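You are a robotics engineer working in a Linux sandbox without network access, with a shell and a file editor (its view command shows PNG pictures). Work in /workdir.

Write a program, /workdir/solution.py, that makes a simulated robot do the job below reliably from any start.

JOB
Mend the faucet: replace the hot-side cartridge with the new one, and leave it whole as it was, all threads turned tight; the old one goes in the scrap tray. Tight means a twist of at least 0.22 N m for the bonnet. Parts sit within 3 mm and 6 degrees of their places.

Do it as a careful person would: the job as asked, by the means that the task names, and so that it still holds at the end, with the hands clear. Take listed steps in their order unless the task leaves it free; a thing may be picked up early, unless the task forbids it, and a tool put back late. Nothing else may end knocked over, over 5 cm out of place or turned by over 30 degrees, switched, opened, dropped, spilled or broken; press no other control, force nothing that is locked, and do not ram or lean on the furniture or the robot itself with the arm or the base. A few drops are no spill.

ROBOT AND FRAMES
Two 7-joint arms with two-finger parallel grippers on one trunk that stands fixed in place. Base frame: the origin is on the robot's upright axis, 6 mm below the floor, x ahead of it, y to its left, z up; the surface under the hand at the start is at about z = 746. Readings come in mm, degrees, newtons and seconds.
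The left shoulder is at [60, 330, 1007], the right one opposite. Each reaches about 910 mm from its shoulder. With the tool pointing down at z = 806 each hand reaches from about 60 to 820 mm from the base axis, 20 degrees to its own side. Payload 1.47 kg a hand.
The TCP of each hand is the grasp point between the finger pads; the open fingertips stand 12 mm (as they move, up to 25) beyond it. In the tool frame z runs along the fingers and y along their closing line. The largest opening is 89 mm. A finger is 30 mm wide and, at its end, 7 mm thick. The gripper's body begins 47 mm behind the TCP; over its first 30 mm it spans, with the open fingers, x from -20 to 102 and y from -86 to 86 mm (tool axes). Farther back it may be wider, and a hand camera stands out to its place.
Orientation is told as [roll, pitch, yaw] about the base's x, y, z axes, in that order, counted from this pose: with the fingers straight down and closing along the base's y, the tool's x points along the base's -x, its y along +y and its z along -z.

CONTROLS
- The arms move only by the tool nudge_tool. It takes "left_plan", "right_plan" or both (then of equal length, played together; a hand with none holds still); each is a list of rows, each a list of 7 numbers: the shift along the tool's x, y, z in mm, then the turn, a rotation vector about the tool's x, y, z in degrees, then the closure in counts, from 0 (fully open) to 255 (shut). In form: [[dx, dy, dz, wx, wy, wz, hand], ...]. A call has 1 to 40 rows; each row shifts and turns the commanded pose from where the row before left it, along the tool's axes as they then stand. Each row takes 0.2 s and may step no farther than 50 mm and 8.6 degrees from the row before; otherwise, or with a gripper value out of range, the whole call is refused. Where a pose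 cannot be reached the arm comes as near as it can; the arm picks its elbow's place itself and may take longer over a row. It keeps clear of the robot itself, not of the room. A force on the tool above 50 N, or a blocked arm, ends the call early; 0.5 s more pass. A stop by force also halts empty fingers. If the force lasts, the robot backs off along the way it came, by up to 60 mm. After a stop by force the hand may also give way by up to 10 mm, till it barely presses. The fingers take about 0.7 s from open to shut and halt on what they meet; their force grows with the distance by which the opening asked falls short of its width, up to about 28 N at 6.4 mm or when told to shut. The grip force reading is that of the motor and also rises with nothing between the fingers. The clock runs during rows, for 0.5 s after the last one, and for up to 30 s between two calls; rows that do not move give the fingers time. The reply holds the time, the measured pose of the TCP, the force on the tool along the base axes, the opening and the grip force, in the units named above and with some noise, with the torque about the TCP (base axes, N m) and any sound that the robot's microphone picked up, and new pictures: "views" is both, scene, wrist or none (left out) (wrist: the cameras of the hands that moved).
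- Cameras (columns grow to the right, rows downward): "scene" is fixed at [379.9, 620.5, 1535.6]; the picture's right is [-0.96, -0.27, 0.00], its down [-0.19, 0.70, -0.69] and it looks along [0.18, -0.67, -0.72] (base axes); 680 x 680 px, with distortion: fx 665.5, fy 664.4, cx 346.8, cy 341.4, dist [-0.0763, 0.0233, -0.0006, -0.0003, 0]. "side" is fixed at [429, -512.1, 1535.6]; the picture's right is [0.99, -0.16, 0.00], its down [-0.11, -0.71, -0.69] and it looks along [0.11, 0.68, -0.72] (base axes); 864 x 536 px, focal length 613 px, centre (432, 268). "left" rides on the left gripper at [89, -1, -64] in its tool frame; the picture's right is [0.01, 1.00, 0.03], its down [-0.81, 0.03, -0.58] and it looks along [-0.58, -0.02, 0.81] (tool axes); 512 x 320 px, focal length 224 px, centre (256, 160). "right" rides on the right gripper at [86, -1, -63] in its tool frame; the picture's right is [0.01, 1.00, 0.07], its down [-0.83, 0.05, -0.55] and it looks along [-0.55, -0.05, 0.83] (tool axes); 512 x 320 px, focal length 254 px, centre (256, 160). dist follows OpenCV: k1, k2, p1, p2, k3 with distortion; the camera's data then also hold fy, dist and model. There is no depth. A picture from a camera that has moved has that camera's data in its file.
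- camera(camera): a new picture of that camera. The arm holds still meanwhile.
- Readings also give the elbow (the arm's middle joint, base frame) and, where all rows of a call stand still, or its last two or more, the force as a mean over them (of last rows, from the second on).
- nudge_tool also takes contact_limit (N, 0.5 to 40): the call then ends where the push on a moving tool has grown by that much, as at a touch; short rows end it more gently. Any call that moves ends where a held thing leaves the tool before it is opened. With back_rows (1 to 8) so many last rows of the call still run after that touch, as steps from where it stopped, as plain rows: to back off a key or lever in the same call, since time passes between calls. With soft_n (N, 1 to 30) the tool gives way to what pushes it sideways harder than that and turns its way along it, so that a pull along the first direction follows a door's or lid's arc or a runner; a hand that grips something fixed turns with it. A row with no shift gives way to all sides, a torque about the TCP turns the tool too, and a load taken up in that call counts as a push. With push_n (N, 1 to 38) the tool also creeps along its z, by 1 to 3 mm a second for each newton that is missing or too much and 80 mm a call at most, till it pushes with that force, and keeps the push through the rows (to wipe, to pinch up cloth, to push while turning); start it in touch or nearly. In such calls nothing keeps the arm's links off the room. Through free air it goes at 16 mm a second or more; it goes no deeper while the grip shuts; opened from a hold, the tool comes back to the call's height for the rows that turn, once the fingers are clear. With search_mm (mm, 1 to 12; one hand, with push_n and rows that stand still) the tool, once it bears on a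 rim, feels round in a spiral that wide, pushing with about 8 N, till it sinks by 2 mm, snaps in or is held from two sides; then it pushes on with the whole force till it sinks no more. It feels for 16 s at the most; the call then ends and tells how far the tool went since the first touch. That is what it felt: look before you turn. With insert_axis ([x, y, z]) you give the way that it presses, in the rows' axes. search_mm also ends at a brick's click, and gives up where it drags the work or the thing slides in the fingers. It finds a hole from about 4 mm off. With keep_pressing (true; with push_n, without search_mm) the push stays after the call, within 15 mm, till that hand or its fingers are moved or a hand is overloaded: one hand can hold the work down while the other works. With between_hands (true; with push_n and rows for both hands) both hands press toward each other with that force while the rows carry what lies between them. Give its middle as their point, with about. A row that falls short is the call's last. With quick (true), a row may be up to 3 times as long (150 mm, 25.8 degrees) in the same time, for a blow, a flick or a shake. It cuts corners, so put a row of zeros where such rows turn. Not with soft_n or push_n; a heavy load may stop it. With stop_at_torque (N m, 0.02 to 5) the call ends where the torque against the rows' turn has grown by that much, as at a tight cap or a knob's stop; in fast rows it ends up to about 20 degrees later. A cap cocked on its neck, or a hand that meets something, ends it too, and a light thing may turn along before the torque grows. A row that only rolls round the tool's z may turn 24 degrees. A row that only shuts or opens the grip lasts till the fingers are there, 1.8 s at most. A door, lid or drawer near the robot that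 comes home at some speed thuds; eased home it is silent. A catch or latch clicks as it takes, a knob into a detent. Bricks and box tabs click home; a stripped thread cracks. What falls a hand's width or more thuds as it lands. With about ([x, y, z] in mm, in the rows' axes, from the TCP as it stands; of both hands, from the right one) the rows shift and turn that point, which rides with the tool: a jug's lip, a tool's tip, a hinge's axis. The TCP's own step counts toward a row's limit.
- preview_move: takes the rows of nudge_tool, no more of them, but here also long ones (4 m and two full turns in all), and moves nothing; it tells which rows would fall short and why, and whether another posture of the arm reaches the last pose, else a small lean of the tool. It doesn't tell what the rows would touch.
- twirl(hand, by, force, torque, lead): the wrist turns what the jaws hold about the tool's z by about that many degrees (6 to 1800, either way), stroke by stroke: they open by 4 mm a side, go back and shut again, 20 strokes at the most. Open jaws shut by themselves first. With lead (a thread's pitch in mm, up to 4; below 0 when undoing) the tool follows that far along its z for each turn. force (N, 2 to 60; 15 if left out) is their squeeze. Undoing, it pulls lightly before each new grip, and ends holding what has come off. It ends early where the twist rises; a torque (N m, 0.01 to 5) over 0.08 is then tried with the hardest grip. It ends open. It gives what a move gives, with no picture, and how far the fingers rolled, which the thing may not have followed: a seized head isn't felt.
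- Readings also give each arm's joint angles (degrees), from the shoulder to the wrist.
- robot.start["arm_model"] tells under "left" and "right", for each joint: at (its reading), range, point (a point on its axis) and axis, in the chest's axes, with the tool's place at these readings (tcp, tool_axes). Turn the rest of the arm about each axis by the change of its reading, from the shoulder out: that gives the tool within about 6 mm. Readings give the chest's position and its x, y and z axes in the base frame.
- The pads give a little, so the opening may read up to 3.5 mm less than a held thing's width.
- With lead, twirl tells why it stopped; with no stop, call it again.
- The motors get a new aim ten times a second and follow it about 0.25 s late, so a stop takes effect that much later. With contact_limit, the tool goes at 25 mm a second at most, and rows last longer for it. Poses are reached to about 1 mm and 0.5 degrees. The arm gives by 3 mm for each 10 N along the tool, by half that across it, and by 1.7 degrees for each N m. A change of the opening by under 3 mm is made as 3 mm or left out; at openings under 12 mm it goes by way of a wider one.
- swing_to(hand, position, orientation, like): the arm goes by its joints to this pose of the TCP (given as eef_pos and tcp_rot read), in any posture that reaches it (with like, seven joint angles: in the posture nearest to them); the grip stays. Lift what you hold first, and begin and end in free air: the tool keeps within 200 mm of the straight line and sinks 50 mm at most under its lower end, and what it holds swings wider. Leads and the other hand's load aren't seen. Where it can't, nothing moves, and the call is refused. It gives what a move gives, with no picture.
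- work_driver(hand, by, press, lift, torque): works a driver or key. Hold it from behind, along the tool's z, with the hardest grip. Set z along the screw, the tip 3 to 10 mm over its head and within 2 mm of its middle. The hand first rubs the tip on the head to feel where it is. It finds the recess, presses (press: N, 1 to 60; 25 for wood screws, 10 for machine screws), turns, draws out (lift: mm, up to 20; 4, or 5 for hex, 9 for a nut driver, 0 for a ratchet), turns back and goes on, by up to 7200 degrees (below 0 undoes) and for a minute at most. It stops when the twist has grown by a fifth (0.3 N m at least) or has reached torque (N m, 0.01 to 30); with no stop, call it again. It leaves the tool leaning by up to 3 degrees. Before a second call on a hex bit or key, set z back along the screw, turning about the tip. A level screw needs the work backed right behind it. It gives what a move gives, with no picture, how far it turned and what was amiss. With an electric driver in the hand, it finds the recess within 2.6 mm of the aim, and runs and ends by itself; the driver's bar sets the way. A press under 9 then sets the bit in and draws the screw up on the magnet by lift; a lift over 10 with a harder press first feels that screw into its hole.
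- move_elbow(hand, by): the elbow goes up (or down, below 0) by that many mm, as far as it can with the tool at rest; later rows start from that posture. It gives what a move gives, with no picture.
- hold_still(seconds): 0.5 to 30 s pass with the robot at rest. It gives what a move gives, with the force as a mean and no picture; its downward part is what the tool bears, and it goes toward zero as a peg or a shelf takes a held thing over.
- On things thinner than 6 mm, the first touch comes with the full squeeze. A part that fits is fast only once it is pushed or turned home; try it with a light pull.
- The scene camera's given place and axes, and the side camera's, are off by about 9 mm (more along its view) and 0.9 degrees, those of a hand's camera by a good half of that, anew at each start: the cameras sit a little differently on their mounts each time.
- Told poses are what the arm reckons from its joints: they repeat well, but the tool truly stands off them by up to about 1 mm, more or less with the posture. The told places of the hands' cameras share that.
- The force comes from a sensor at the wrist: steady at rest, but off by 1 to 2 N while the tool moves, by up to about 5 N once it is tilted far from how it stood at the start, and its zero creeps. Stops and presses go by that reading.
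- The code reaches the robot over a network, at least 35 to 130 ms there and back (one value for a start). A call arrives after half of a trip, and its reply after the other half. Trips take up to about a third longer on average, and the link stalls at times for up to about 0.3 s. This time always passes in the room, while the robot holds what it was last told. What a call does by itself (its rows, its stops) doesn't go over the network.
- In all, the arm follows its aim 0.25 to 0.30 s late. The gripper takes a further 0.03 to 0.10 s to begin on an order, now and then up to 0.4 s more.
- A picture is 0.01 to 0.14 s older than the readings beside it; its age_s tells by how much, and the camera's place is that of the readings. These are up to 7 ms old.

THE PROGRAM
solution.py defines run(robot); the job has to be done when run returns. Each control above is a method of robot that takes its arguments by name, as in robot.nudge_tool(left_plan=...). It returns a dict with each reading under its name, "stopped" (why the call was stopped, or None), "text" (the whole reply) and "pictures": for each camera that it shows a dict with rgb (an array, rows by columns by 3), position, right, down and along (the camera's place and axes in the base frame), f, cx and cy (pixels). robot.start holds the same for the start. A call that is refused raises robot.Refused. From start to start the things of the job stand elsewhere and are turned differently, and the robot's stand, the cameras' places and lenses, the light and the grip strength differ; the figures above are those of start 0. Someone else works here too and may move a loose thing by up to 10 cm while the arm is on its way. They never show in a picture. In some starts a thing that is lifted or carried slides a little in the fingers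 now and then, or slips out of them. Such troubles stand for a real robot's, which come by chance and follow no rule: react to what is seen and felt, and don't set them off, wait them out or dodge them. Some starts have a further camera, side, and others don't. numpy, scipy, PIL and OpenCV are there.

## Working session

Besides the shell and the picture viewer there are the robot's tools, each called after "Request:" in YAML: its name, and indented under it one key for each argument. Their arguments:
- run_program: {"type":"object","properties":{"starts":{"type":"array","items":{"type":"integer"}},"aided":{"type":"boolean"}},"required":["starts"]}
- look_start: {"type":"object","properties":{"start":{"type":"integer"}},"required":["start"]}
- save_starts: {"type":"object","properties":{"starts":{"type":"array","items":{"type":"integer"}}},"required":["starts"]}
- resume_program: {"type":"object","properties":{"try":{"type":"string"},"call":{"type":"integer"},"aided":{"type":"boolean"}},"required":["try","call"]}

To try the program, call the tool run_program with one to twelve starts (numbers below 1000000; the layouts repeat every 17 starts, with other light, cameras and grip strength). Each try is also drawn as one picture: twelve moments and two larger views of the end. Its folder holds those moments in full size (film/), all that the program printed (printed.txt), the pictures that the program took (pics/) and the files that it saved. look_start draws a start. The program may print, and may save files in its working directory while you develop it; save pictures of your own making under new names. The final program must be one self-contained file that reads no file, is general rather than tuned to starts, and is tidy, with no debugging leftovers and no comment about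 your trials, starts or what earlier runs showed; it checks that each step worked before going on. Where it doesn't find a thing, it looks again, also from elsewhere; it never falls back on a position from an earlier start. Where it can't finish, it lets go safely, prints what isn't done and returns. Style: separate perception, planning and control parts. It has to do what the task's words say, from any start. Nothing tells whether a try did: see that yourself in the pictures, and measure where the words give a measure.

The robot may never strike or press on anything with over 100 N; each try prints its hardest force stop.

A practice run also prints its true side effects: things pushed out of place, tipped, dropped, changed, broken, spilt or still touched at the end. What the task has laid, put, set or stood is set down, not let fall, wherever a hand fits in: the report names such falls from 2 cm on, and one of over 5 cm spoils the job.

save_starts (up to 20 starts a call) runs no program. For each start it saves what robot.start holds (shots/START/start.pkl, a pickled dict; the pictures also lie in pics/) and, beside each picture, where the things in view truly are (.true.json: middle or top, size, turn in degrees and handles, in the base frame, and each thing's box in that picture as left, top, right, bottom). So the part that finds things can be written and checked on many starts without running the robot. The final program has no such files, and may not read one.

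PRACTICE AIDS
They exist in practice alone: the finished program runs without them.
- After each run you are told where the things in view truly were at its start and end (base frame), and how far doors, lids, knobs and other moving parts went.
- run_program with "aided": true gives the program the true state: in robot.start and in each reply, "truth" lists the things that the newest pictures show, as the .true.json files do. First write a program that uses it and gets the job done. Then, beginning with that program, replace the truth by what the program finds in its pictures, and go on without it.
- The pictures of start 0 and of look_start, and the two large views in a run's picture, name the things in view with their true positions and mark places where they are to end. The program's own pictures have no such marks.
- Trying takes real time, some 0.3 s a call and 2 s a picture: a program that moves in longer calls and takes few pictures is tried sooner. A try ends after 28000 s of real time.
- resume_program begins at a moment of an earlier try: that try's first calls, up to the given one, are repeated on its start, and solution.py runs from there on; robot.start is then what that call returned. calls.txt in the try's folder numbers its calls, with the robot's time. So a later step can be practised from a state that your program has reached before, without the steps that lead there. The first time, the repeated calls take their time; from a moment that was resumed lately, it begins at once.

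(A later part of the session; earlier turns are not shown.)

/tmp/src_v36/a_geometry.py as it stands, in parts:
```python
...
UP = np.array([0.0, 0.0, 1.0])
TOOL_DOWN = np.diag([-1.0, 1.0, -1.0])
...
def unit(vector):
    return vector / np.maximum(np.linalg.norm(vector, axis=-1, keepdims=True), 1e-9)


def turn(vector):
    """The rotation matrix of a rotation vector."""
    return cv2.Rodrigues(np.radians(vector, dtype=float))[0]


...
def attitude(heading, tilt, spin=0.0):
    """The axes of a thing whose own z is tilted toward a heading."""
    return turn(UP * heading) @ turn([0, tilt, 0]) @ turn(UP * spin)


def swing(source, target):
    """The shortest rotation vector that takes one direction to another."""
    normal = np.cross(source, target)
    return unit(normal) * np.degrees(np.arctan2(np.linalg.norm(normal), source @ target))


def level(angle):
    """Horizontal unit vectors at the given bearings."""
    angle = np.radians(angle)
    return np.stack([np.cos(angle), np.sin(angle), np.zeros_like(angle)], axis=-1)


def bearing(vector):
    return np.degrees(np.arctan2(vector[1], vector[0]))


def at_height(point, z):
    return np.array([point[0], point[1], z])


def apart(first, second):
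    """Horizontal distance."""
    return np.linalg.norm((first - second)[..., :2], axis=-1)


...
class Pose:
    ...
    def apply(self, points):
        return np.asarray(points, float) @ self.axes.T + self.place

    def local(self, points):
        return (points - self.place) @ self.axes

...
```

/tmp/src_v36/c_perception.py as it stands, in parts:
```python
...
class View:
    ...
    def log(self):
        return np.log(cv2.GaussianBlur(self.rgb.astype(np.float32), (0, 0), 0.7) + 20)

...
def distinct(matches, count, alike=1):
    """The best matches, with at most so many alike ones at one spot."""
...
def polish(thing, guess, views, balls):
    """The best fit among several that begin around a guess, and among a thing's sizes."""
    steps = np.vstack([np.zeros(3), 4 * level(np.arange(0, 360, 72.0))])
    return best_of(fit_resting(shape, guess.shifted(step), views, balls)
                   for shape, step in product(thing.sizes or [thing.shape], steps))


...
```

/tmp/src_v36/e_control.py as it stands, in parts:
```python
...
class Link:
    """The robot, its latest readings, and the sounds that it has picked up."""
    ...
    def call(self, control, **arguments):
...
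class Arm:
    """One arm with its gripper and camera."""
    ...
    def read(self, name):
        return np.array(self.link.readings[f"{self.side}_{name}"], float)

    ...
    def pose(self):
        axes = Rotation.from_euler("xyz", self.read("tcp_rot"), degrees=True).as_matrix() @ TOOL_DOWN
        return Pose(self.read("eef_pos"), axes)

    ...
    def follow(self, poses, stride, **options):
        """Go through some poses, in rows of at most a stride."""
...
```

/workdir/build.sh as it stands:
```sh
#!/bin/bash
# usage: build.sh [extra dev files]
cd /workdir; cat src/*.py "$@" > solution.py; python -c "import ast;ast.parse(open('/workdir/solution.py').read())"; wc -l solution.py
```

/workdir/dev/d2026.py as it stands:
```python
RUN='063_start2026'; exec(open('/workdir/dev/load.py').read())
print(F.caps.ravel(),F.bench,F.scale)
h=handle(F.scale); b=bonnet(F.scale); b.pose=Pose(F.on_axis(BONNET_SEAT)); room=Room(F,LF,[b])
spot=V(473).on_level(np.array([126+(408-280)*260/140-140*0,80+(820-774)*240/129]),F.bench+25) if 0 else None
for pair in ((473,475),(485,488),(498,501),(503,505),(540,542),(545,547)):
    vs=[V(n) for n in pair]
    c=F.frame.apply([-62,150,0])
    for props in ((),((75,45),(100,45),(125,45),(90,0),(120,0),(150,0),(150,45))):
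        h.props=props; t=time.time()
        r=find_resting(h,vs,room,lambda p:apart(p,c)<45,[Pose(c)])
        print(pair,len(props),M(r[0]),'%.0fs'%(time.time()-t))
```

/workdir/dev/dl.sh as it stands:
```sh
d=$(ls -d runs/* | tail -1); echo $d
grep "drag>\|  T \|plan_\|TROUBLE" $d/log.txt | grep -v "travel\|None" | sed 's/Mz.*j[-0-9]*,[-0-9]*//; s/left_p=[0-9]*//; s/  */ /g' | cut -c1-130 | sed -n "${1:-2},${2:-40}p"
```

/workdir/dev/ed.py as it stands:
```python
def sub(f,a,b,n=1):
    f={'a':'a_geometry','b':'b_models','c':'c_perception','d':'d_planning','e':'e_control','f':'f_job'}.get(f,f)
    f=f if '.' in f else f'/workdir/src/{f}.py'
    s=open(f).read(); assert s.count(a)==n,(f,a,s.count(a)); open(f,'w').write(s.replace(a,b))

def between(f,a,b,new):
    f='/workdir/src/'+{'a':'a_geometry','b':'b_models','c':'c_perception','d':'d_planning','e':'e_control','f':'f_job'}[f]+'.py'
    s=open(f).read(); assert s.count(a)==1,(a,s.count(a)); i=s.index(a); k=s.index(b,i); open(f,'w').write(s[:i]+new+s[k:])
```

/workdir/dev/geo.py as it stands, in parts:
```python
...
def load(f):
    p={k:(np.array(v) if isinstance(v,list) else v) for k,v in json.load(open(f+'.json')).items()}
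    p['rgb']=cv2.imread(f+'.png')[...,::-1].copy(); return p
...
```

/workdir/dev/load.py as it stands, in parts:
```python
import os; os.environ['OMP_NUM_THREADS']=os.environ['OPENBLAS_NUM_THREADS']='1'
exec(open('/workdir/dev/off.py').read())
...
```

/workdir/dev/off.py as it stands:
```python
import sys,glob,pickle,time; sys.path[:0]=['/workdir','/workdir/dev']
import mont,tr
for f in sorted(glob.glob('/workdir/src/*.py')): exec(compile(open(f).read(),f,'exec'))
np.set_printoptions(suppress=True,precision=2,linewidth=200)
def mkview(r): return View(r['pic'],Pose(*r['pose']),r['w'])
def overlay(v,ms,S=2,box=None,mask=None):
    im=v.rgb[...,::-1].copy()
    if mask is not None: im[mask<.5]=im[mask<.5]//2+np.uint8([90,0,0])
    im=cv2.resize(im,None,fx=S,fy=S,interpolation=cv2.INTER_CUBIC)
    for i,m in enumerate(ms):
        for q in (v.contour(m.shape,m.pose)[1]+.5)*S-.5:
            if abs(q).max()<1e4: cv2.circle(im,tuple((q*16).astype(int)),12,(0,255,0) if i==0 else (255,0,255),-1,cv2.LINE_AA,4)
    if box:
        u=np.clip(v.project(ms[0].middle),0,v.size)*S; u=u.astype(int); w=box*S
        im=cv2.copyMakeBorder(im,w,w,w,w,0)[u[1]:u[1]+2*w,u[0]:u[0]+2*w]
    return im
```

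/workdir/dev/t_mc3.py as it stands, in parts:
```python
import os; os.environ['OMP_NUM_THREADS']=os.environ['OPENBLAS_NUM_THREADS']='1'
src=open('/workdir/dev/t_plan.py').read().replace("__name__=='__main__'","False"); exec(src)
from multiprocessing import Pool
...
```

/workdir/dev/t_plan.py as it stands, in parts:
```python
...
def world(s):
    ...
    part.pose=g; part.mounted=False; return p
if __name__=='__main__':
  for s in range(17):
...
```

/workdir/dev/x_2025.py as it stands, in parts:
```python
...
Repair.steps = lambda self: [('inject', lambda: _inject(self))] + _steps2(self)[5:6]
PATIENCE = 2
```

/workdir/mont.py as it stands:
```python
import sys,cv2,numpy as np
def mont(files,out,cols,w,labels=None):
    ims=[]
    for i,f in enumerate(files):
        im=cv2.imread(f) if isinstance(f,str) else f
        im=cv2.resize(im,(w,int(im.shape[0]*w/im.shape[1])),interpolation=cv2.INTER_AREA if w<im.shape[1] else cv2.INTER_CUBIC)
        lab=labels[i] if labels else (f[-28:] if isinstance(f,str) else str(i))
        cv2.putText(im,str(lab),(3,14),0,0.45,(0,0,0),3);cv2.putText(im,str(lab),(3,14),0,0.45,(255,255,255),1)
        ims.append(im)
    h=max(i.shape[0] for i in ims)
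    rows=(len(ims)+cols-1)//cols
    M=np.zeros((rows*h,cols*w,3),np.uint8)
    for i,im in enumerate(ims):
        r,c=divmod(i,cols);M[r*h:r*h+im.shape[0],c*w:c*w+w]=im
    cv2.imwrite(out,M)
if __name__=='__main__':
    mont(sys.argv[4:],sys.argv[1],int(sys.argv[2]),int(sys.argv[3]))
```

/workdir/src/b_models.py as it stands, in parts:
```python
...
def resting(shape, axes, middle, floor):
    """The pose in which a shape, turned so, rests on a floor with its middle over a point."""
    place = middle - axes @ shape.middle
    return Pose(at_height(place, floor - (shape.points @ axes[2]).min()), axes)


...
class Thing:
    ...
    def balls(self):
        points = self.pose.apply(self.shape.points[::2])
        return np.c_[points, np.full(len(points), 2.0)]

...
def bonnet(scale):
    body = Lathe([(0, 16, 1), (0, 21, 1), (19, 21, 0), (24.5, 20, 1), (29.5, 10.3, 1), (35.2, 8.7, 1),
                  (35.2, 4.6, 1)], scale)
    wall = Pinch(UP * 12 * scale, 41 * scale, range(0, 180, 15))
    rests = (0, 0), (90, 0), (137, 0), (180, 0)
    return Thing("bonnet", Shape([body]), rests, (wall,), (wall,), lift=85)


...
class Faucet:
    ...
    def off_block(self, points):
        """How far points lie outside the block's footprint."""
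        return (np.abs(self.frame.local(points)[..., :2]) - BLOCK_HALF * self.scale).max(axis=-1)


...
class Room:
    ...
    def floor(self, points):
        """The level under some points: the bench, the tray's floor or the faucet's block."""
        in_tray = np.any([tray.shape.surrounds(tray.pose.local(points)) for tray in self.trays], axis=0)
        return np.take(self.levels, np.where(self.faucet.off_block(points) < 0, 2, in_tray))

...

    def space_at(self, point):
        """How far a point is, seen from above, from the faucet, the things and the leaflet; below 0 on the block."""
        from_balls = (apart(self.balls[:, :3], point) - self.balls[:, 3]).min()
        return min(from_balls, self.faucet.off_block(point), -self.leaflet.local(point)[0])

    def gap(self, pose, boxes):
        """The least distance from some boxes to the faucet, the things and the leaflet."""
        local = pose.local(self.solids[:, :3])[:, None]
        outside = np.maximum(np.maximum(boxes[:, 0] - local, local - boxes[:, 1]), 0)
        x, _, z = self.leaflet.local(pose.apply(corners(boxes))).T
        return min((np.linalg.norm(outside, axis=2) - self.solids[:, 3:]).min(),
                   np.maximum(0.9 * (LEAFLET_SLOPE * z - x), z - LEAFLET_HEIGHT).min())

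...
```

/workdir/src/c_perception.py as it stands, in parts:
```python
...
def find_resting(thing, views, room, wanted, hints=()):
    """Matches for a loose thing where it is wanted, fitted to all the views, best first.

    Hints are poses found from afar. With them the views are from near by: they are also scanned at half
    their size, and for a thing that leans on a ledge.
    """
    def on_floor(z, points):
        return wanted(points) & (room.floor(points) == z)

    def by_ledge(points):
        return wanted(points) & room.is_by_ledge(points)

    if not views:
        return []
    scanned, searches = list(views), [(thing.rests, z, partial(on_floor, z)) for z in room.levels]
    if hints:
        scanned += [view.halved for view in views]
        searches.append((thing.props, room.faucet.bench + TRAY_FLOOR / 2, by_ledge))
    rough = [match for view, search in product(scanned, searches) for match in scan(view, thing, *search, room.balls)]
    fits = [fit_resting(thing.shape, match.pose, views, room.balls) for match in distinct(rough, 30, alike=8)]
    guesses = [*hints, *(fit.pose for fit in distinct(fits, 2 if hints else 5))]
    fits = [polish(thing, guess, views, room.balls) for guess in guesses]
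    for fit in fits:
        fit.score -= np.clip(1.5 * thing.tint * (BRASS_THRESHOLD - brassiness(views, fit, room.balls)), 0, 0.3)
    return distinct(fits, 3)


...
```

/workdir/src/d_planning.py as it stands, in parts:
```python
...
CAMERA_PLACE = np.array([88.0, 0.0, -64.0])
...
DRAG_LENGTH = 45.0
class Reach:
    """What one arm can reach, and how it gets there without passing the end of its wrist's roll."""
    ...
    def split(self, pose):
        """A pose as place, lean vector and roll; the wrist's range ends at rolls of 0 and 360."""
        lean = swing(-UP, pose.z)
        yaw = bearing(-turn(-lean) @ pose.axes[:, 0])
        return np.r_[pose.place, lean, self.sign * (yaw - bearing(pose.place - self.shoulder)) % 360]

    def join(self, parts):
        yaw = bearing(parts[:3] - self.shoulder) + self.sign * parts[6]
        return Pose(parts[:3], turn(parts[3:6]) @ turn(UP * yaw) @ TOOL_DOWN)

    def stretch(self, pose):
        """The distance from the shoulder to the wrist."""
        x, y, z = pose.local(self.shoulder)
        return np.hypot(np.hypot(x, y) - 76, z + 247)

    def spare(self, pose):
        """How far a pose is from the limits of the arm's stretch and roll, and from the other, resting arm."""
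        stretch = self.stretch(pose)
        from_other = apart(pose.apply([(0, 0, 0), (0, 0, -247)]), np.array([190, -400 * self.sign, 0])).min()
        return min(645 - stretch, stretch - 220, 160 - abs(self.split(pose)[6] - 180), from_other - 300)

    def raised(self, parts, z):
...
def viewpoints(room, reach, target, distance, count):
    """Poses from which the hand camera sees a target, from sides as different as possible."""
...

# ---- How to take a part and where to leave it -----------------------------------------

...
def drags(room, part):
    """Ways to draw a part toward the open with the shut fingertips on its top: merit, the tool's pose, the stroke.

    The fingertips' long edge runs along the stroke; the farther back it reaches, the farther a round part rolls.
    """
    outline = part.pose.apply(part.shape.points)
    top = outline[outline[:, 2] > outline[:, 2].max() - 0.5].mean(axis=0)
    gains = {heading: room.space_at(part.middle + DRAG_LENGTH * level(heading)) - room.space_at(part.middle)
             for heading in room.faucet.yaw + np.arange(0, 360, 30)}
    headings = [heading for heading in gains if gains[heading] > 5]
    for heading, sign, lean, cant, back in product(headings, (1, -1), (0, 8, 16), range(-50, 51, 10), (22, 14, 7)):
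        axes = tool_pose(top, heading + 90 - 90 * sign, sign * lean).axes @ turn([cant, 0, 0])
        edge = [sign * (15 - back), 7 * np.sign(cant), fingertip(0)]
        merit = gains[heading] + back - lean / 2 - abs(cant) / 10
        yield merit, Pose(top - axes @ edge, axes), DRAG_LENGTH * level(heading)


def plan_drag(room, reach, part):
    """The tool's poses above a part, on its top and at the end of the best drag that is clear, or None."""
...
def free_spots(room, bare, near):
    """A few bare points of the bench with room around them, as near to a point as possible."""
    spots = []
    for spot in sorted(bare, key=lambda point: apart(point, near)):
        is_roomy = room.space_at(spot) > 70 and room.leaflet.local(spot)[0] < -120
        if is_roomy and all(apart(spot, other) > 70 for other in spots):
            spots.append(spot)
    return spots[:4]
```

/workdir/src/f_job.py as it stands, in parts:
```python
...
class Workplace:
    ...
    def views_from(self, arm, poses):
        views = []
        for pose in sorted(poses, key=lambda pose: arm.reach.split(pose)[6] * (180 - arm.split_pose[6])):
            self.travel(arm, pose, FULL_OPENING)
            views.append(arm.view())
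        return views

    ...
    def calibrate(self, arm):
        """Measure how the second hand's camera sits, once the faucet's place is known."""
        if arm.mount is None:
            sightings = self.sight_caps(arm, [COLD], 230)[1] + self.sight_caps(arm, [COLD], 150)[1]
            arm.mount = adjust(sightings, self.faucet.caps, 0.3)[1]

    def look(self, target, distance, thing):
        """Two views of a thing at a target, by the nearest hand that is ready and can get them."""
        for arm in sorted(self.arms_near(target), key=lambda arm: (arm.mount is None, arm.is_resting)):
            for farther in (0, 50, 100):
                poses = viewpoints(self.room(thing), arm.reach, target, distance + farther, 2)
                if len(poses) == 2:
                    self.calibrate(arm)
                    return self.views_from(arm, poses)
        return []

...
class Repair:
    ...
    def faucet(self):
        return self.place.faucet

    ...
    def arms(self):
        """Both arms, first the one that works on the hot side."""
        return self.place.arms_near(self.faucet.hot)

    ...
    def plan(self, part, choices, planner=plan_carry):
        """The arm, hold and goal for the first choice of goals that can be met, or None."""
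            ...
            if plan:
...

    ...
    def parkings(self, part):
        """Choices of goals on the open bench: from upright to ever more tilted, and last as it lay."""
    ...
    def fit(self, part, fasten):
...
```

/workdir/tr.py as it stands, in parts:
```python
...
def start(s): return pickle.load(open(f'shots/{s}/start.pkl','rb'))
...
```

```bash
cd /workdir && python - <<'E'
exec(open('dev/ed.py').read())
sub('c','''    if not views:
        return []
    scanned, searches''','''    def doubted(match):
        """A match is marked down if it leans, and all the more with nothing near to lean on."""
        if all(abs(match.pose.tilt - tilt) > 15 for tilt, _ in thing.rests):
            match.score -= 0.04 if room.gap(match.pose, match.shape.box) < 5 else 0.2
        return match

    if not views:
        return []
    scanned, searches''')
sub('c','''    guesses = [*hints, *(fit.pose for fit in distinct(fits, 2 if hints else 5))]
    fits = [polish(thing, guess, views, room.balls) for guess in guesses]''',
'''    guesses = [*hints, *(fit.pose for fit in distinct(map(doubted, fits), 2 if hints else 5))]
    fits = [doubted(polish(thing, guess, views, room.balls)) for guess in guesses]''')
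sub('d','''# ---- How to take a part and where to leave it''','''def viewpoint_pair(room, reach, target, distance):
    """Two viewpoints, from farther away if they cannot be had well apart at a distance; or none."""
    pair = []
    for farther in (0, 50, 100):
        poses = viewpoints(room, reach, target, distance + farther, 2)
        if len(poses) == 2:
            pair = poses
            if apart(*(pose.apply(CAMERA_PLACE) for pose in pair)) > 0.5 * distance:
                break
    return pair


# ---- How to take a part and where to leave it''')
sub('f','''            for farther in (0, 50, 100):
                poses = viewpoints(self.room(thing), arm.reach, target, distance + farther, 2)
                if len(poses) == 2:
                    self.calibrate(arm)
                    return self.views_from(arm, poses)
''','''            poses = viewpoint_pair(self.room(thing), arm.reach, target, distance)
            if poses:
                self.calibrate(arm)
                return self.views_from(arm, poses)
''')
E
cut -c1-250 dev/t_prop.py | head -14
cat > dev/t_pair.py <<'E'
import os; os.environ['OMP_NUM_THREADS']=os.environ['OPENBLAS_NUM_THREADS']='1'
src=open('/workdir/dev/t_plan.py').read().replace("__name__=='__main__'","False"); exec(src)
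for s in range(17):
    j=world(s); r=j.arms[0].reach; out=[]
    for th,tg,d in ((j.new,j.new.middle,197),(j.tray,j.tray.middle,248),(j.bonnet,j.bonnet.seat.apply(UP*35),150),(j.handle,j.faucet.hot,150)):
        room=j.place.room(th); o=viewpoints(room,r,tg,d,2); p=viewpoint_pair(room,r,tg,d)
        f=lambda p:'%3.0f/%3.0f/%3.0f'%(np.linalg.norm(p[0].apply(CAMERA_PLACE)-tg),apart(*(q.apply(CAMERA_PLACE) for q in p)),np.linalg.norm(np.subtract(*(q.apply(CAMERA_PLACE) for q in p)))) if len(p)==2 else '-'
        if f(o)!=f(p): out.append(th.name[:5]+' '+f(o)+' > '+f(p))
    print(s,*out,end=' | ')
E
python dev/t_pair.py
```

```text
exec(open('/workdir/dev/d2002.py').read())
def tgt(v): return v.on_level(v.project(v.tool.apply(CAMERA_PLACE+200*turn([0,-32,0])@UP)),F.bench+12)
ns=[n for n in NS if 100<n<345 and not 134<n<151]
i=0
while i<len(ns)-1:
    a,b=V(ns[i]),V(ns[i+1])
    if apart(tgt(a),tgt(b))>35 or a.side!=b.side: i+=1; continue
    i+=2; c=(tgt(a)+tgt(b))/2; t0=time.time()
    if np.linalg.norm(c-a.camera.place)<270:
        r=find_resting(old,[a,b],room,lambda p:apart(p,c)<35,[resting(old.shape,attitude(0,90),c,F.bench)])
        print('near',a.n,c[:2].round(),*map(M,r[:2]),'%.1fs'%(time.time()-t0))
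    else:
        r=find_resting(old,[a,b],room,lambda p:(LF.local(p)[...,0]<0)&(apart(p,F.frame.place)<620)&(apart(p,np.array([587,139,0]))>22))
        print('far ',a.n,*[M(m) for m in r if m.score>.2],'%.1fs'%(time.time()-t0))
0 bonne - > 200/203/203 | 1 bonne - > 200/241/241 | 2 new - > 297/ 36/ 36 | 3 bonne - > 200/264/268 | 4 bonne - > 200/164/180 | 5 bonne - > 200/171/187 | 6 bonne - > 200/171/187 | 7 scrap 248/ 21/ 21 > 298/264/287 | 8 | 9 | 10 bonne - > 200/171/187 | 11 scrap 248/ 21/ 21 > 298/269/292 | 12 new - > 297/ 25/ 25 bonne - > 200/181/196 | 13 | 14 scrap 248/ 21/ 21 > 348/308/335 | 15 scrap 248/ 21/ 21 > 298/269/292 | 16 bonne - > 200/310/310 | 
```

```bash
cd /workdir && (timeout 500 python dev/t_prop.py | grep near | cut -c1-110 | head -14) & cd /workdir && sed -i 's/for props in ((),(.*)):/for props in (h.props,):/' dev/d2026.py && python dev/d2026.py; wait; cd /workdir; sed -i 's/^PATIENCE = 2/PATIENCE = 4/' dev/x_2025.py; ./build.sh dev/harness.py dev/x_2025.py
```

```text
[634.88 160.18 908.21 634.02 -46.08 908.09] 732.8231868461448 1.0313156222419937
(473, 475) 5 [569. 203. 756.] t118 h32 sp46 s0.45 18s
(485, 488) 5 [569. 204. 757.] t118 h32 sp46 s0.44 19s
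(498, 501) 5 [568. 203. 757.] t118 h31 sp46 s0.41 18s
(503, 505) 5 [569. 204. 757.] t118 h31 sp45 s0.41 17s
(540, 542) 5 [568. 204. 756.] t118 h31 sp45 s0.46 17s
(545, 547) 5 [569. 204. 757.] t117 h32 sp46 s0.43 19s
near 110 [ 565. -148.] [ 569. -142.  763.] t68 h-52 s0.32 [ 538. -160.  752.] t90 h-118 s0.05 3.0s
near 119 [ 551. -122.] [ 569. -142.  764.] t67 h-52 s0.35 [ 547. -113.  752.] t90 h118 s0.16 2.8s
near 128 [700. 213.] [695. 217. 752.] t90 h-2 s-0.07 [708. 195. 765.] t77 h-89 s-0.18 3.0s
near 152 [ 499. -409.] [ 500. -404.  752.] t90 h5 s-0.15 [ 535. -407.  752.] t90 h11 s-0.20 2.2s
near 170 [ 572. -142.] [ 568. -142.  763.] t69 h-53 s0.39 [ 544. -112.  752.] t90 h130 s0.20 3.3s
near 183 [ 569. -149.] [ 569. -143.  764.] t68 h-53 s0.42 [ 549. -167.  766.] t78 h-65 s0.17 3.5s
near 201 [ 576. -209.] [ 576. -175.  756.] t90 h-172 s0.19 [ 566. -241.  756.] t90 h82 s0.09 3.1s
near 206 [ 576. -212.] [ 576. -174.  756.] t90 h-172 s0.20 [ 565. -242.  756.] t90 h79 s0.09 3.0s
near 215 [521. 174.] [524. 175. 752.] t90 h-2 s-0.09 [556. 151. 752.] t90 h162 s-0.14 2.1s
near 223 [ 563. -142.] [ 568. -142.  762.] t69 h-53 s0.40 [ 549. -117.  752.] t90 h118 s0.20 3.5s
near 250 [ 630. -260.] [ 596. -257.  756.] t90 h-159 s0.11 [ 613. -230.  759.] t114 h120 s0.09 3.6s
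near 255 [ 569. -149.] [ 569. -142.  763.] t67 h-52 s0.36 [ 552. -119.  754.] t120 h116 s0.23 3.7s
near 275 [ 554. -149.] [ 569. -141.  763.] t70 h-50 s0.37 [ 553. -120.  752.] t90 h96 s0.19 3.2s
near 286 [ 556. -127.] [ 569. -142.  764.] t67 h-52 s0.35 [ 546. -116.  752.] t90 h143 s0.14 3.0s
2092 solution.py
```

Request:
resume_program:
  try: "063_start2025"
  call: 95
  aided: true

```text
start 2025: the program ran to its end; ended at 1003 s after 198 calls; force stops 0; side effects: none; picture: runs/067_start2025/film.png
truly, at the start (base frame, mm): new cartridge middle [724.0, -32.0, 763.0], turned -143.0 degrees; bonnet middle [658.0, 94.0, 848.0], turned 126.0 degrees; hot cross handle middle [658.0, 94.0, 881.0], turned -92.0 degrees; bonnet middle [652.0, -98.0, 847.0], turned -92.0 degrees; cold cross handle middle [652.0, -98.0, 881.0], turned -92.0 degrees; scrap dish top [548.0, -210.0, 735.0], turned -73.0 degrees; scrap tray middle [548.0, -210.0, 742.0], turned -73.0 degrees; dark slat middle [580.0, -475.0, 739.0], turned 174.0 degrees
truly, at the end (base frame, mm): new cartridge middle [724.0, -32.0, 763.0], turned -143.0 degrees; bonnet middle [457.0, 239.0, 748.0], turned 38.0 degrees; hot cross handle middle [555.0, 216.0, 745.0], turned -80.0 degrees; bonnet middle [652.0, -98.0, 847.0], turned -92.0 degrees; cold cross handle middle [652.0, -98.0, 881.0], turned -92.0 degrees; hot-side cartridge middle [565.0, -122.0, 742.0], turned 152.0 degrees; scrap dish top [551.0, -215.0, 735.0], turned -75.0 degrees
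 old cartridge slipped |  left arm fell short of its aim |  left arm fell short of its aim | Stopped, because the left arm fell short of its aim. Not done: put the |  left arm fell short of its aim |  robot refused a call (it found no way there; nothing moved) | END real 464 s cpu 114
```

```bash
cd /workdir && bash dev/dl.sh 5 34
```

```text
runs/067_start2025
#11 t444 park>drag>feel contac=20 [539.7 -61.8 771. ] [ 20.3 -16. -1.9] F [-0.3 0.6 0. ] 
 T ('hot-s', [586, -48, 742], -176, 90)
#12 t445 drag>slide>feel contac=40 [540.2 -60. 785.7] [ 19.8 -16. -1.9] F [-0.4 0.5 0. ] 
 * plan_rough_carry held[-15.5 29.1 9.8] w65 goal[438.4 113.7 742.5] tilt90 2.6s
 T ('hot-s', [587, -33, 742], 178, 90)
 T ('hot-s', [554, -65, 742], -169, 90)
TROUBLE the old cartridge slipped out of the fingers
 T ('hot-s', [553, -66, 742], -168, 90)
 T ('hot-s', [555, -71, 791], -168, 90)
 T ('hot-s', [523, 315, 793], -129, 86)
 T ('hot-s', [521, 318, 758], -129, 86)
 T ('hot-s', [521, 319, 744], -129, 86)
 T ('hot-s', [521, 318, 742], -130, 90)
 T ('hot-s', [496, 340, 778], -130, 90)
 T ('hot-s', [505, -194, 845], -24, 36)
 T ('hot-s', [530, -196, 849], 5, 15)
TROUBLE the left arm fell short of its aim
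 T ('hot-s', [519, -165, 932], 4, 15)
 T ('hot-s', [512, -164, 930], -8, 20)
TROUBLE the left arm fell short of its aim
 T ('hot-s', [511, -161, 937], -8, 20)
 T ('hot-s', [511, -161, 936], -9, 21)
TROUBLE the left arm fell short of its aim
 T ('hot-s', [565, -122, 742], 152, 90)
TROUBLE the robot refused a call (it found no way there; nothing moved)
```

```bash
cd /workdir && n=$(grep -n "fell short" runs/067_start2025/log.txt | head -1 | cut -d: -f1); grep -n "" runs/067_start2025/log.txt | sed -n "$((n-45)),\$p" | cut -d: -f2- | grep "^#" | grep -v " pic \|set_open" | sed 's/F \[.*w / w /; s/left_p=/n/; s/  */ /g' | cut -c1-250 | head -24
```

```text
#162 t909 reach_for>slide>feel n12 contac=5 [555.4 -73. 760.6] [ 0. -8.1 101.6] w 46.5 j26,-23
#165 t913 pick>slide>feel n11 contac=12 [556.9 -78.5 810.4] [ 0. -8. 101.6] w 20.3 j26,-24
#166 t920 bring_over>travel>sweep n23 [530.7 309.5 811.6] [ -0.1 -12.1 140.1] w 20.3 j17,-23
#168 t922 put_aside>set_down>feel n9 contac=4 [528.5 312.4 775.9] [ 0. -12.1 140.1] w 20.3 j16,-22
#169 t925 put_aside>set_down>feel n31 contac=3.5 [528.2 313. 762.1] [ 0. -12.1 140.1] w 20.3 j15,-21 TOUCH 13 
#171 t930 let_go>slide>feel n12 contac=8.0 [533.3 308.1 811.2] [ 0. -12.1 140.1] w 46.5 j17,-23
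#172 t932 views_from>travel>sweep n10 [534.6 240.1 939.3] [ 0. 0.1 99.9] w 46.5 j23,-68
#175 t938 views_from>travel>sweep n17 [597.4 347.7 939.4] [ 0.2 -0.2 -160. ] w 88.9 j9,19
#177 t943 views_from>travel>sweep n8 [535.1 324.9 843.4] [ 0. 0.2 -160. ] w 88.9 j10,22
#179 t948 views_from>travel>sweep n19 [523.4 304.8 843.1] [ -0.1 -0.1 100. ] w 88.9 j14,-74
#182 t955 reach_for>travel>sweep n16 [497.1 338.7 797.6] [ -0.2 59.9 140.7] w 30.8 j0,-159
#184 t958 reach_for>slide>feel n11 contac=5 [521.2 318.5 759.9] [ -0.1 59.9 140.3] w 30.8 j1,-164
#187 t962 pick>slide>feel n11 contac=12 [495.7 339.9 796.7] [ -0.1 59.8 140.3] w 20.3 j0,-159
#188 t971 bring_over>travel>sweep n40 [ 513.6 -178.9 849.7] [ 34.2 -12.4 -135.8] w 20.3 j34,-73
#189 t973 bring_over>travel>sweep n10 [ 532. -178.4 850.1] [ 17.1 -28.2 -105.4] w 6: the arm is stretched; short by 4.0 mm and 6.0 degrees)
#190 t978 attempt>recover>feel n19 contac=40 [ 521.2 -146.8 933. ] [ 17. -28.2 -105.4] w 20.3 j54,-46
#191 t979 bring_over>travel>sweep n35 [ 518. -146.4 933.2] [ 20. -20.7 -117. ] w 3: the arm is stretched; short by 1.0 mm and 6.0 degrees)
#192 t980 give_up>recover>feel n3 contac=40 [ 517.2 -144. 939.7] [ 19.8 -20.7 -117. ] w 20.3 j57,-60
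#193 t982 bring_over>travel>sweep n33 [ 517.3 -144. 939.6] [ 20.1 -20.2 -117.6] w 1: the arm is stretched; short by 1.0 mm and 6.0 degrees)
#194 t989 run>give_up>feel n40 contac=3.5 [ 516.8 -144.7 789.3] [ 20.1 -20.2 -118.1] w 20.3 j53,-51 TOUCH 31 
#196 t997 give_up>slide>feel n32 contac=8.0 [ 517.8 -143.3 939.8] [ 20.1 -20.3 -117.8] w 30.4 j62,-60
#197 t1003 attempt>rest_arms>sweep n27 [ 319.2 469.6 1107.3] [ -0.3 0.3 -39.6] w 30.4 j116,-35
```

```bash
cd /workdir && python - <<'E'
import pickle,numpy as np
st=pickle.load(open('shots/2025/start.pkl','rb')); m=st['arm_model']['left']
print({k:(v if k!='joints' else None) for k,v in m.items()} if isinstance(m,dict) else type(m))
for j in m['joints']: print(j)
E
cut -c1-200 dev/arm0.py | head -30
```

```text
{'at': [65.02, -29.77, -25.54, 117.79, -12.42, 89.48, -137.43], 'range': [[-175.0, 175.0], [-116.0, 118.0], [-175.0, 175.0], [-3.0, 181.0], [-175.0, 175.0], [-95.0, 178.0], [-175.0, 175.0]], 'point': [[60.0, 330.0, 0.0], [60.0, 330.0, 0.0], [-1.4, 461.9, 254.3], [36.4, 434.2, 277.8], [300.2, 214.1, 350.7], [300.2, 214.1, 350.7], [356.3, 162.7, 253.8]], 'axis': [[0.0, 0.0, -1.0], [0.9065, 0.4223, 0.0], [0.2097, -0.4501, -0.868], [0.6599, 0.7202, -0.2141], [-0.7361, 0.6769, 0.0083], [0.6769, 0.7361, 0.001], [-0.0012, -0.0002, 1.0]], 'slides': [False, False, False, False, False, False, False], 'tcp': [356.5, 162.7, 104.0], 'tool_axes': [[-1.0, 0.0005, -0.0012], [0.0005, 1.0, 0.0002], [0.0012, 0.0002, -1.0]]}
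import pickle
class Arm:
    def __init__(s,rig,side):
        s.rig,s.side=rig,side; s.sign=1 if side=='left' else -1; s.shoulder=np.array([60,330*s.sign,1007.]); s.closure=0; s.aim=s.pose
    def read(s,n): return np.array(s.rig.last[f'{s.side}_{n}'],float)
    @property
    def pose(s): return Pose(s.read('eef_pos'),Rotation.from_euler('xyz',s.read('tcp_rot'),degrees=True).as_matrix()@TOOL_DOWN)
    def split(s,pose):
        lean=swing(-UP,pose.z); yaw=bearing(-(turn(-lean)@pose.axes)[:,0]); head=bearing(pose.place-s.shoulder)
        return np.r_[pose.place,lean,head+s.sign*((s.sign*(yaw-head)+15)%360-15)]
    def move(s,goal,step=35,still=0,tag='',**k):
        a,b=s.split(s.aim),s.split(goal); d=b-a
        n=int(max(1,np.ceil(np.linalg.norm(d[:3])/step),np.ceil(np.linalg.norm(d[3:])/7.5)))
        rows=[];prev=s.aim
        for v in np.linspace(a,b,n+1)[1:]:
            p=Pose(v[:3],turn(v[3:6])@turn(UP*v[6])@TOOL_DOWN); r=prev.inverse()@p; rows.append([*r.place,*turn_vector(r.axes)]); prev=p
        rows+=[[0]*6]*still; s.aim=goal
        for i in range(0,len(rows),40):
            o=s.play(rows[i:i+40],tag,**k)
            if o['stopped']: break
        return o
    def play(s,rows,tag='',**k):
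        o=s.rig.last=s.rig.r.nudge_tool(**{s.side+'_plan':[[*map(float,r),s.closure] for r in rows]},**k)
        extra=[l[:75] for l in o['text'].split('\n') if not l.startswith(('left_','right_','chest','time_s')) and 'joints allow' not in l]
        if tag or extra: print(tag,o['time_s'],s.read('eef_pos'),'err',(s.pose.place-s.aim.place).round(1),'F',s.read('force'),'M',s.read('moment'),'w',s.read('gripper_width'),extra,[(t['centre'],t['y
        if o['stopped'] or 'out of reach' in o['text'] or 'push_n' in k: s.aim=s.pose
        return o
    def grip(s,c): s.closure=c; return s.play([[0]*6],'grip' if c==255 else '')
class Rig: pass
WATCH=['hot cross handle','hot-side cartridge']Traceback (most recent call last):
  File "<stdin>", line 4, in <module>
KeyError: 'joints'
```

```bash
cd /workdir && grep "^#189\|^#191" runs/067_start2025/log.txt | sed 's/.*w 20/w 20/' | cut -c1-260; cat > dev/t_str.py <<'E'
exec(open('/workdir/dev/off.py').read())
r=Reach('left')
for p,e in (([513.6,-178.9,849.7],[34.2,-12.4,-135.8]),([532,-178.4,850.1],[17.1,-28.2,-105.4]),([521.2,-146.8,933],[17,-28.2,-105.4]),([518,-146.4,933.2],[20,-20.7,-117]),([517.3,-144,939.6],[20.1,-20.2,-117.6])):
    P=Pose(np.array(p),Rotation.from_euler('xyz',e,degrees=True).as_matrix()@TOOL_DOWN); print(round(r.stretch(P)),r.split(P)[3:].round(),P.local(r.shoulder).round())
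E
python dev/t_str.py; grep -c "SHORT" runs/0[456]*/log.txt | grep -v ":0" | tr '\n' ' '
```

```text
w 20.3 j44,-54 left SHORT: row 6 (row 6: the arm is stretched; short by 4.0 mm and 6.0 degrees)
w 20.3 j56,-60 left SHORT: row 3 (row 3: the arm is stretched; short by 1.0 mm and 6.0 degrees)
479 [-32. -16.   0. 276.] [  -5. -473. -515.]
509 [-31. -10.   0. 306.] [ 247. -473. -470.]
490 [-31. -10.   0. 305.] [ 262. -481. -382.]
500 [-27.  -9.   0. 293.] [ 176. -537. -350.]
500 [-27.  -9.   0. 292.] [ 172. -540. -342.]
runs/067_start2025/log.txt:3 
```

```bash
cd /workdir && grep -n " 9[67][0-9]\.[0-9] s" runs/067_start2025/calls.txt | cut -d: -f2; grep "plan_carry" runs/067_start2025/log.txt | grep -v None | tail -2; cat > dev/x_w.py <<'E'

def run(robot):
    np.set_printoptions(suppress=True, precision=0, linewidth=220)
    link = Link(robot); link.call('hold_still', seconds=0.5); arm = Arm(link, 'left'); arm.asked = 6.6
    def show(tag, r=None): print(tag, arm.read('eef_pos'), arm.read('tcp_rot'), arm.read('joint angles'), arm.read('elbow'), r and r['stopped'] and r['stopped'][-70:])
    show('start')
    a = arm.split_pose
    b = np.r_[532, -178.4, 850.1, -31, -10, 0, 306]
    for k in range(1, 7):
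        g = a + (b - a) * k / 4
        show(k, arm.follow([arm.reach.join(g)], 45))
E
./build.sh dev/x_w.py
```

```text
282 962.0 s nudge_tool
283 971.2 s nudge_tool
284 973.2 s nudge_tool
285 977.6 s nudge_tool
286 979.2 s nudge_tool
2002 solution.py
```

Request:
resume_program:
  try: "067_start2025"
  call: 283

```text
start 2025: the program ran to its end; ended at 979 s after 7 calls; force stops 0; side effects: none; picture: runs/068_start2025/film.png
truly, at the start (base frame, mm): new cartridge middle [724.0, -32.0, 763.0], turned -143.0 degrees; bonnet middle [658.0, 94.0, 848.0], turned 126.0 degrees; hot cross handle middle [658.0, 94.0, 881.0], turned -92.0 degrees; bonnet middle [652.0, -98.0, 847.0], turned -92.0 degrees; cold cross handle middle [652.0, -98.0, 881.0], turned -92.0 degrees; scrap dish top [548.0, -210.0, 735.0], turned -73.0 degrees; scrap tray middle [548.0, -210.0, 742.0], turned -73.0 degrees; dark slat middle [580.0, -475.0, 739.0], turned 174.0 degrees
truly, at the end (base frame, mm): new cartridge middle [724.0, -32.0, 763.0], turned -143.0 degrees; bonnet middle [457.0, 239.0, 748.0], turned 38.0 degrees; hot cross handle middle [555.0, 216.0, 745.0], turned -80.0 degrees; bonnet middle [652.0, -98.0, 847.0], turned -92.0 degrees; cold cross handle middle [652.0, -98.0, 881.0], turned -92.0 degrees; hot-side cartridge middle [563.0, -96.0, 763.0], turned 112.0 degrees; scrap dish top [551.0, -214.0, 735.0], turned -75.0 degrees; scrap tray middle [551.0, -214.0, 742.0], turned -75.0 degrees; dark slat middle [580.0, -475.0, 739.0], turned 174.0 degrees; faucet leaflet middle [879.0, -109.0, 854.0], turned -90.0 degrees; acorn cap middle [715.0, -471.0, 741.0], turned 48.0 degrees; dark slat middle [571.0, -536.0, 739.0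], turned 178.0 degrees; dark slat middle [570.0, -582.0, 739.0], turned 178.0 degrees
start [ 514. -178.  847.] [  34.  -12. -136.] [ 28.  54.  34.  64. 155. -34. -74.] [ 278.  182. 1145.] None
1 [ 519. -178.  847.] [  31.  -17. -129.] [ 26.  58.  40.  59. 150. -39. -66.] [ 287.  180. 1128.] None
2 [ 522. -178.  849.] [  27.  -22. -122.] [ 27.  61.  40.  53. 152. -43. -62.] [ 290.  174. 1114.] None
3 [ 527. -178.  849.] [  23.  -25. -114.] [ 28.  65.  40.  45. 153. -47. -57.] [ 291.  166. 1097.] None
4 [ 533. -178.  850.] [  17.  -28. -106.] [ 34.  74.  42.  25. 153. -57. -55.] [ 283.  138. 1052.] None
5 [ 532. -177.  850.] [  16.  -29. -103.] [ 33.  73.  44.  26. 153. -57. -53.] [ 285.  141. 1054.] None
6 [ 532. -177.  850.] [  15.  -30. -102.] [ 32.  73.  44.  27. 153. -57. -52.] [ 286.  143. 1055.] None
```

```bash
cd /workdir && cp -r src /tmp/src_v37 && python - <<'E'
exec(open('dev/ed.py').read())
sub('d','''    def spare(self, pose):
        """How far a pose is from the limits of the arm's stretch and roll, and from the other, resting arm."""
        stretch = self.stretch(pose)
        from_other = apart(pose.apply([(0, 0, 0), (0, 0, -247)]), np.array([190, -400 * self.sign, 0])).min()
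        return min(645 - stretch, stretch - 220, 160 - abs(self.split(pose)[6] - 180), from_other - 300)
''','''    def wrist_angles(self, pose):
        """With the elbow up: how far the tool is bent down from the forearm, and how far its lean rolls the wrist.

        Where the tool is not bent down, the wrist may flip over.
        """
        inward = unit(at_height(pose.local(self.shoulder), 0))
        span = pose.apply(76 * inward - 247 * UP) - self.shoulder
        length = np.linalg.norm(span)
        at_wrist = np.arccos(np.clip((length ** 2 + 351 ** 2 - 298 ** 2) / (2 * 351 * length), -1, 1))
        forearm = attitude(bearing(span), np.degrees(np.arccos(span[2] / length) + at_wrist) + 12)
        righted = turn(swing(pose.z, -UP)) @ forearm[:, 2]
        extra = (bearing(pose.place - self.shoulder) - bearing(righted) + 180) % 360 - 180
        return np.degrees(np.arcsin(pose.z @ forearm[:, 0])), self.sign * extra

    def spare(self, pose):
        """How far a pose is from the limits of the arm's stretch and wrist, and from the other, resting arm."""
        stretch, roll = self.stretch(pose), self.split(pose)[6] - 180
        bend, extra_roll = self.wrist_angles(pose)
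        from_other = apart(pose.apply([(0, 0, 0), (0, 0, -247)]), np.array([190, -400 * self.sign, 0])).min()
        return min(645 - stretch, stretch - 220, 160 - abs(roll), 190 - abs(roll + extra_roll),
                   5 * (bend - 5), from_other - 300)
''')
E
cat > dev/t_wr.py <<'E'
exec(open('/workdir/dev/off.py').read())
import re
D=[]
for f in sorted(glob.glob('runs/0[456]*/log.txt')):
    for l in open(f):
        m=re.match(r'#(\d+) t\d+ (\S+) (left|right)_\S* .*?\[(.*?)\] \[(.*?)\] F .* j(-?\d+),(-?\d+)',l)
        if m and 'sweep' in m[2]:
            p,e=(np.array(x.split(),float) for x in (m[4],m[5])); r=Reach(m[3])
            P=Pose(p,Rotation.from_euler('xyz',e,degrees=True).as_matrix()@TOOL_DOWN); b,x=r.wrist_angles(P)
            D.append((b,x,(float(m[7])-r.split(P)[6]+360)%360-180,float(m[6]),r.split(P)[6]-180+x,180-P.tilt,f[5:-8],m[1],m[2].split('>')[0]))
A=np.array([d[:6] for d in D]); print(len(A))
for lo,hi in ((-90,-10),(-10,0),(0,5),(5,10),(10,15),(15,25),(25,40),(40,99)):
    s=A[(A[:,0]>=lo)&(A[:,0]<hi)]
    if len(s): print(lo,hi,len(s),'dev',np.percentile(abs(s[:,2]),[50,95,100]).round(),'resid',np.percentile(abs((s[:,2]-s[:,1]+180)%360-180),[50,95,100]).round(),'j3',np.percentile(abs(s[:,3]),[50,100]).round())
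print('roll>180',(abs(A[:,4])>180).sum())
from collections import Counter
print(Counter(d[8] for d in D if d[0]<7)); print([(d[6],d[7],round(d[0]),round(d[1]),round(d[2])) for d in D if abs(d[2])>100][:12])
E
python dev/t_wr.py
```

```text
2304
-90 -10 6 dev [112. 147. 156.] resid [ 22. 125. 142.] j3 [36. 92.]
0 5 1 dev [169. 169. 169.] resid [105. 105. 105.] j3 [34. 34.]
5 10 1 dev [12. 12. 12.] resid [10. 10. 10.] j3 [1. 1.]
10 15 3 dev [25. 30. 30.] resid [27. 74. 80.] j3 [37. 71.]
15 25 17 dev [ 32.  97. 180.] resid [  8.  52. 137.] j3 [ 16. 119.]
25 40 163 dev [  6.  43. 173.] resid [  5.  16. 150.] j3 [11. 91.]
40 99 2113 dev [  6.  25. 147.] resid [  4.  16. 147.] j3 [ 14. 156.]
roll>180 0
Counter({'reach_for': 5, 'bring_over': 2})
[('060_start2002', '29', -12, -123, -105), ('060_start2002', '45', -36, -147, -122), ('067_start2025', '41', -59, 174, 156), ('067_start2025', '182', -25, -137, -119), ('067_start2025', '188', 5, -64, -169), ('067_start2025', '189', 16, -43, 180), ('067_start2025', '191', 29, -24, -173), ('067_start2025', '193', 30, -23, -173), ('067_start2025', '197', 89, 0, -147)]
```

```bash
cd /workdir && cut -c1-220 dev/t_right.py | sed -n 3,40p; cat > dev/t_mc4.py <<'E'
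import os; os.environ['OMP_NUM_THREADS']=os.environ['OPENBLAS_NUM_THREADS']='1'
src=open('/workdir/dev/t_plan.py').read().replace("__name__=='__main__'","False"); exec(src)
from multiprocessing import Pool
WA=Reach.wrist_angles
def case(i):
    rng=np.random.default_rng(i); s=int(rng.integers(17)); j=world(s); F=j.faucet
    part=[j.new,j.new,j.bonnet,j.handle][i%4]; j.place.things=[part,j.tray]+([j.old] if part is not j.new else []); part.mounted=False
    room=j.place.room(part)
    while True:
        p=F.frame.apply([rng.uniform(-150,20),rng.uniform(-130,190),0]); t,sp=part.rests[rng.integers(len(part.rests))]; hd=rng.uniform(0,360)
        if part is j.new: t=90
        if i%4==0: p=F.frame.apply([-55*F.scale-rng.uniform(0,14),rng.uniform(-130,150),0]); hd=F.yaw+rng.choice([90,270])+rng.uniform(-8,8)
        part.pose=resting(part.shape,attitude(hd,t,sp),p,room.floor(p)); q=part.pose.apply(part.shape.points)
        if (q[:,2]>room.floor(q)-.1).all() and (np.linalg.norm(q[::5,None]-room.balls[:,:3],axis=2)-room.balls[:,3]).min()>-2: break
    return s,j,part,room
def one(i):
    s,j,part,room=case(i); F=j.faucet; ch=j.parkings(part)[-1:]
    Reach.wrist_angles=WA
    ok=lambda: j.plan(part,ch) and 'grip' or j.plan(part,ch,plan_rough_carry) and 'rough'
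    k=ok()
    if not k:
        k='drag' if any(plan_drag(room,a.reach,part) for a in j.arms) else 'none'
        Reach.wrist_angles=lambda s,p:(90,0)
        if ok(): k+='(was ok)'
    return ['along','cart','bonnet','handle'][i%4]+('-block' if F.off_block(part.middle)<0 else ''),k,i,F.frame.local(part.middle)[:2].astype(int).tolist()
if __name__=='__main__':
    R=Pool(2).map(one,range(int(sys.argv[1])),1)
    from collections import Counter
    for k,v in sorted(Counter(r[:2] for r in R).items()): print(*k,v,end='; ')
    print(); print([(r[0],r[2],r[3]) for r in R if r[1].startswith('none')])
E
time timeout 570 python dev/t_mc4.py 160
```

```text
for p,h in((H,HANDLE_SEAT),(B,BONNET_SEAT),(C,CARTRIDGE_SEAT)): p.seat=Pose(F.on_axis(h))
def settle(part,g):
    t=g.tilt; spin=0
    if t<20: t=0
    elif part is H: t,spin=(180,0) if t>96 else [(39,0),(51,45),(42,22)][rng.integers(3)]
    elif part is B: t=90 if t<96 else 137 if t<170 else 180
    else: t=90
    return resting(part.shape,attitude(bearing(g.z)+rng.normal()*6,t,spin),g.apply(part.shape.middle)+rng.normal(size=3)*8,F.bench)
for it in range(int(sys.argv[2])):
  for part,t in((H,180),(B,180),(B,137),(B,90),(C,90)):
    H.pose=B.pose=C.pose=None
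    while True:
        q=np.array([rng.uniform(420,640),rng.uniform(0,350),0])
        if F.off_block(q)>35: break
    part.pose=resting(part.shape,attitude(rng.uniform(0,360),t),q,F.bench); seq=[t]; t0=time.time()
    for k in range(7):
        if R.plan(part,[seatings]): seq.append('seat'); break
        ch=R.parkings(part); plan=R.plan(part,ch) or R.plan(part,ch[-1:],plan_rough_carry)
        if not plan: seq.append('STUCK'); break
        arm,hold,_=plan
        g=next(g for goals in ch if (g:=best_goal(P.room(part),arm.reach,hold,goals(hold))[1]))
        part.pose=settle(part,g); seq.append(f'{arm.side[0]}{g.tilt:.0f}>{part.pose.tilt:.0f}')
    print(part.name,q[:2].round(),*seq,'%.0fs'%(time.time()-t0))
along drag 4; along drag(was ok) 16; along none 10; along none(was ok) 2; along rough 8; bonnet drag(was ok) 1; bonnet grip 21; bonnet rough 5; bonnet-block drag 2; bonnet-block none 9; bonnet-block none(was ok) 1; bonnet-block rough 1; cart drag 1; cart grip 17; cart none 2; cart rough 13; cart-block drag 1; cart-block none 5; cart-block rough 1; handle grip 23; handle rough 4; handle-block drag(was ok) 1; handle-block grip 2; handle-block none 9; handle-block rough 1; 
[('along', 4, [-65, -24]), ('cart-block', 5, [-12, 34]), ('along', 8, [-69, -20]), ('along', 12, [-62, -65]), ('handle-block', 15, [-11, -19]), ('bonnet-block', 18, [-28, -40]), ('handle-block', 19, [7, -42]), ('along', 24, [-66, 29]), ('cart', 29, [-63, 36]), ('bonnet-block', 34, [-1, -52]), ('along', 36, [-68, 13]), ('cart-block', 41, [-5, -18]), ('handle-block', 47, [-21, 18]), ('cart-block', 49, [-43, -10]), ('bonnet-block', 50, [-8, 45]), ('cart-block', 53, [-27, -24]), ('handle-block', 55, [-1, -60]), ('along', 56, [-66, -64]), ('along', 60, [-64, 24]), ('bonnet-block', 62, [-9, -54]), ('cart',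 65, [-61, -10]), ('bonnet-block', 70, [-26, -26]), ('bonnet-block', 78, [5, 35]), ('bonnet-block', 82, [-4, -60]), ('handle-block', 95, [5, -57]), ('bonnet-block', 102, [-33, 18]), ('along', 108, [-66, -15]), ('along', 116, [-64, 37]), ('bonnet-block', 118, [9, -41]), ('along', 120, [-65, 27]), ('along', 136, [-71, 11]), ('bonnet-block', 138, [-16, 49]), ('along', 140, [-65, 26]), ('handle-block', 143, [16, 31]), ('handle-block', 147, [-18, -39]), ('handle-block', 155, [-8, -14]), ('cart-block', 157, [-3, -3]), ('handle-block', 159, [18, -7])]
real	6m45.201s
user	13m15.984s
sys	0m0.775s
```

```bash
cd /workdir && python - <<'E'
exec(open('dev/ed.py').read())
sub('d','''        is_roomy = room.space_at(spot) > 70 and room.leaflet.local(spot)[0] < -120
        if is_roomy and all(apart(spot, other) > 70 for other in spots):''','''        roomy = (apart(room.solids[:, :3], spot) - room.solids[:, 3]).min() > 70
        if roomy and room.leaflet.local(spot)[0] < -120 and all(apart(spot, other) > 70 for other in spots):''')
between('b','    def space_at(self, point):','    def gap(self, pose, boxes):','''    def openness(self, point):
        """A measure of how far a point is, seen from above, from the block, the leaflet and all else."""
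        from_balls = (apart(self.balls[:, :3], point) - self.balls[:, 3]).min()
        return np.minimum([self.faucet.off_block(point), -self.leaflet.local(point)[0], from_balls], 70).sum()

''')
sub('d','room.space_at(part.middle + DRAG_LENGTH * level(heading)) - room.space_at(part.middle)','room.openness(part.middle + DRAG_LENGTH * level(heading)) - room.openness(part.middle)')
sub('d','if gains[heading] > 5]','if gains[heading] > 15]')
sub('d','merit = gains[heading] + back','merit = gains[heading] / 3 + back')
E
cat > dev/t_mc5.py <<'E'
exec(open('/workdir/dev/t_mc4.py').read().replace("if __name__=='__main__':","if 0:"))
out=[]
for i in list(range(0,160,4))+[29,65]:
    s,j,part,room=case(i); F=j.faucet; t=time.time()
    for a in j.arms:
        p=plan_drag(room,a.reach,part)
        if p: break
    top=F.frame.local(part.pose.apply(UP*17))
    out.append((int(top[1]),int(F.off_block(part.middle)),p and f'{a.side[0]} h{(bearing(p[2])-F.yaw)%360:.0f} t{180-p[1].tilt:.0f}'))
print(*[f'y{y} d{d} {k};' for y,d,k in sorted(out,key=lambda o:o[0])])
E
python dev/t_mc5.py; head -2 dev/t_right.py | cut -c1-200
```

```text
y-141 d20 l h240 t21; y-125 d16 l h150 t20; y-121 d22 l h150 t16; y-91 d15 l h150 t25; y-83 d19 l h180 t16; y-82 d19 None; y-81 d19 l h150 t34; y-62 d21 l h180 t25; y-47 d16 None; y-33 d19 l h180 t43; y-25 d19 l h180 t43; y-7 d23 None; y-6 d19 None; y-2 d23 None; y9 d22 None; y9 d19 None; y19 d18 None; y20 d24 None; y20 d20 r h180 t43; y31 d21 r h180 t43; y44 d18 r h180 t25; y44 d19 r h180 t34; y48 d19 l h90 t25; y49 d24 l h180 t20; y57 d22 l h120 t19; y59 d14 l h180 t10; y64 d16 l h180 t0; y81 d16 l h150 t19; y82 d22 l h180 t16; y93 d13 l h180 t0; y94 d11 l h180 t0; y100 d15 l h180 t50; y107 d18 l h180 t0; y109 d23 l h150 t10; y114 d17 l h180 t30; y115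 d20 l h180 t0; y126 d19 l h180 t16; y142 d22 l h120 t0; y145 d20 l h120 t0; y157 d22 l h210 t0; y159 d20 l h120 t0; y160 d19 l h180 t0;
exec(open('/workdir/dev/d2020.py').read())
rng=np.random.default_rng(int(sys.argv[1]))
```

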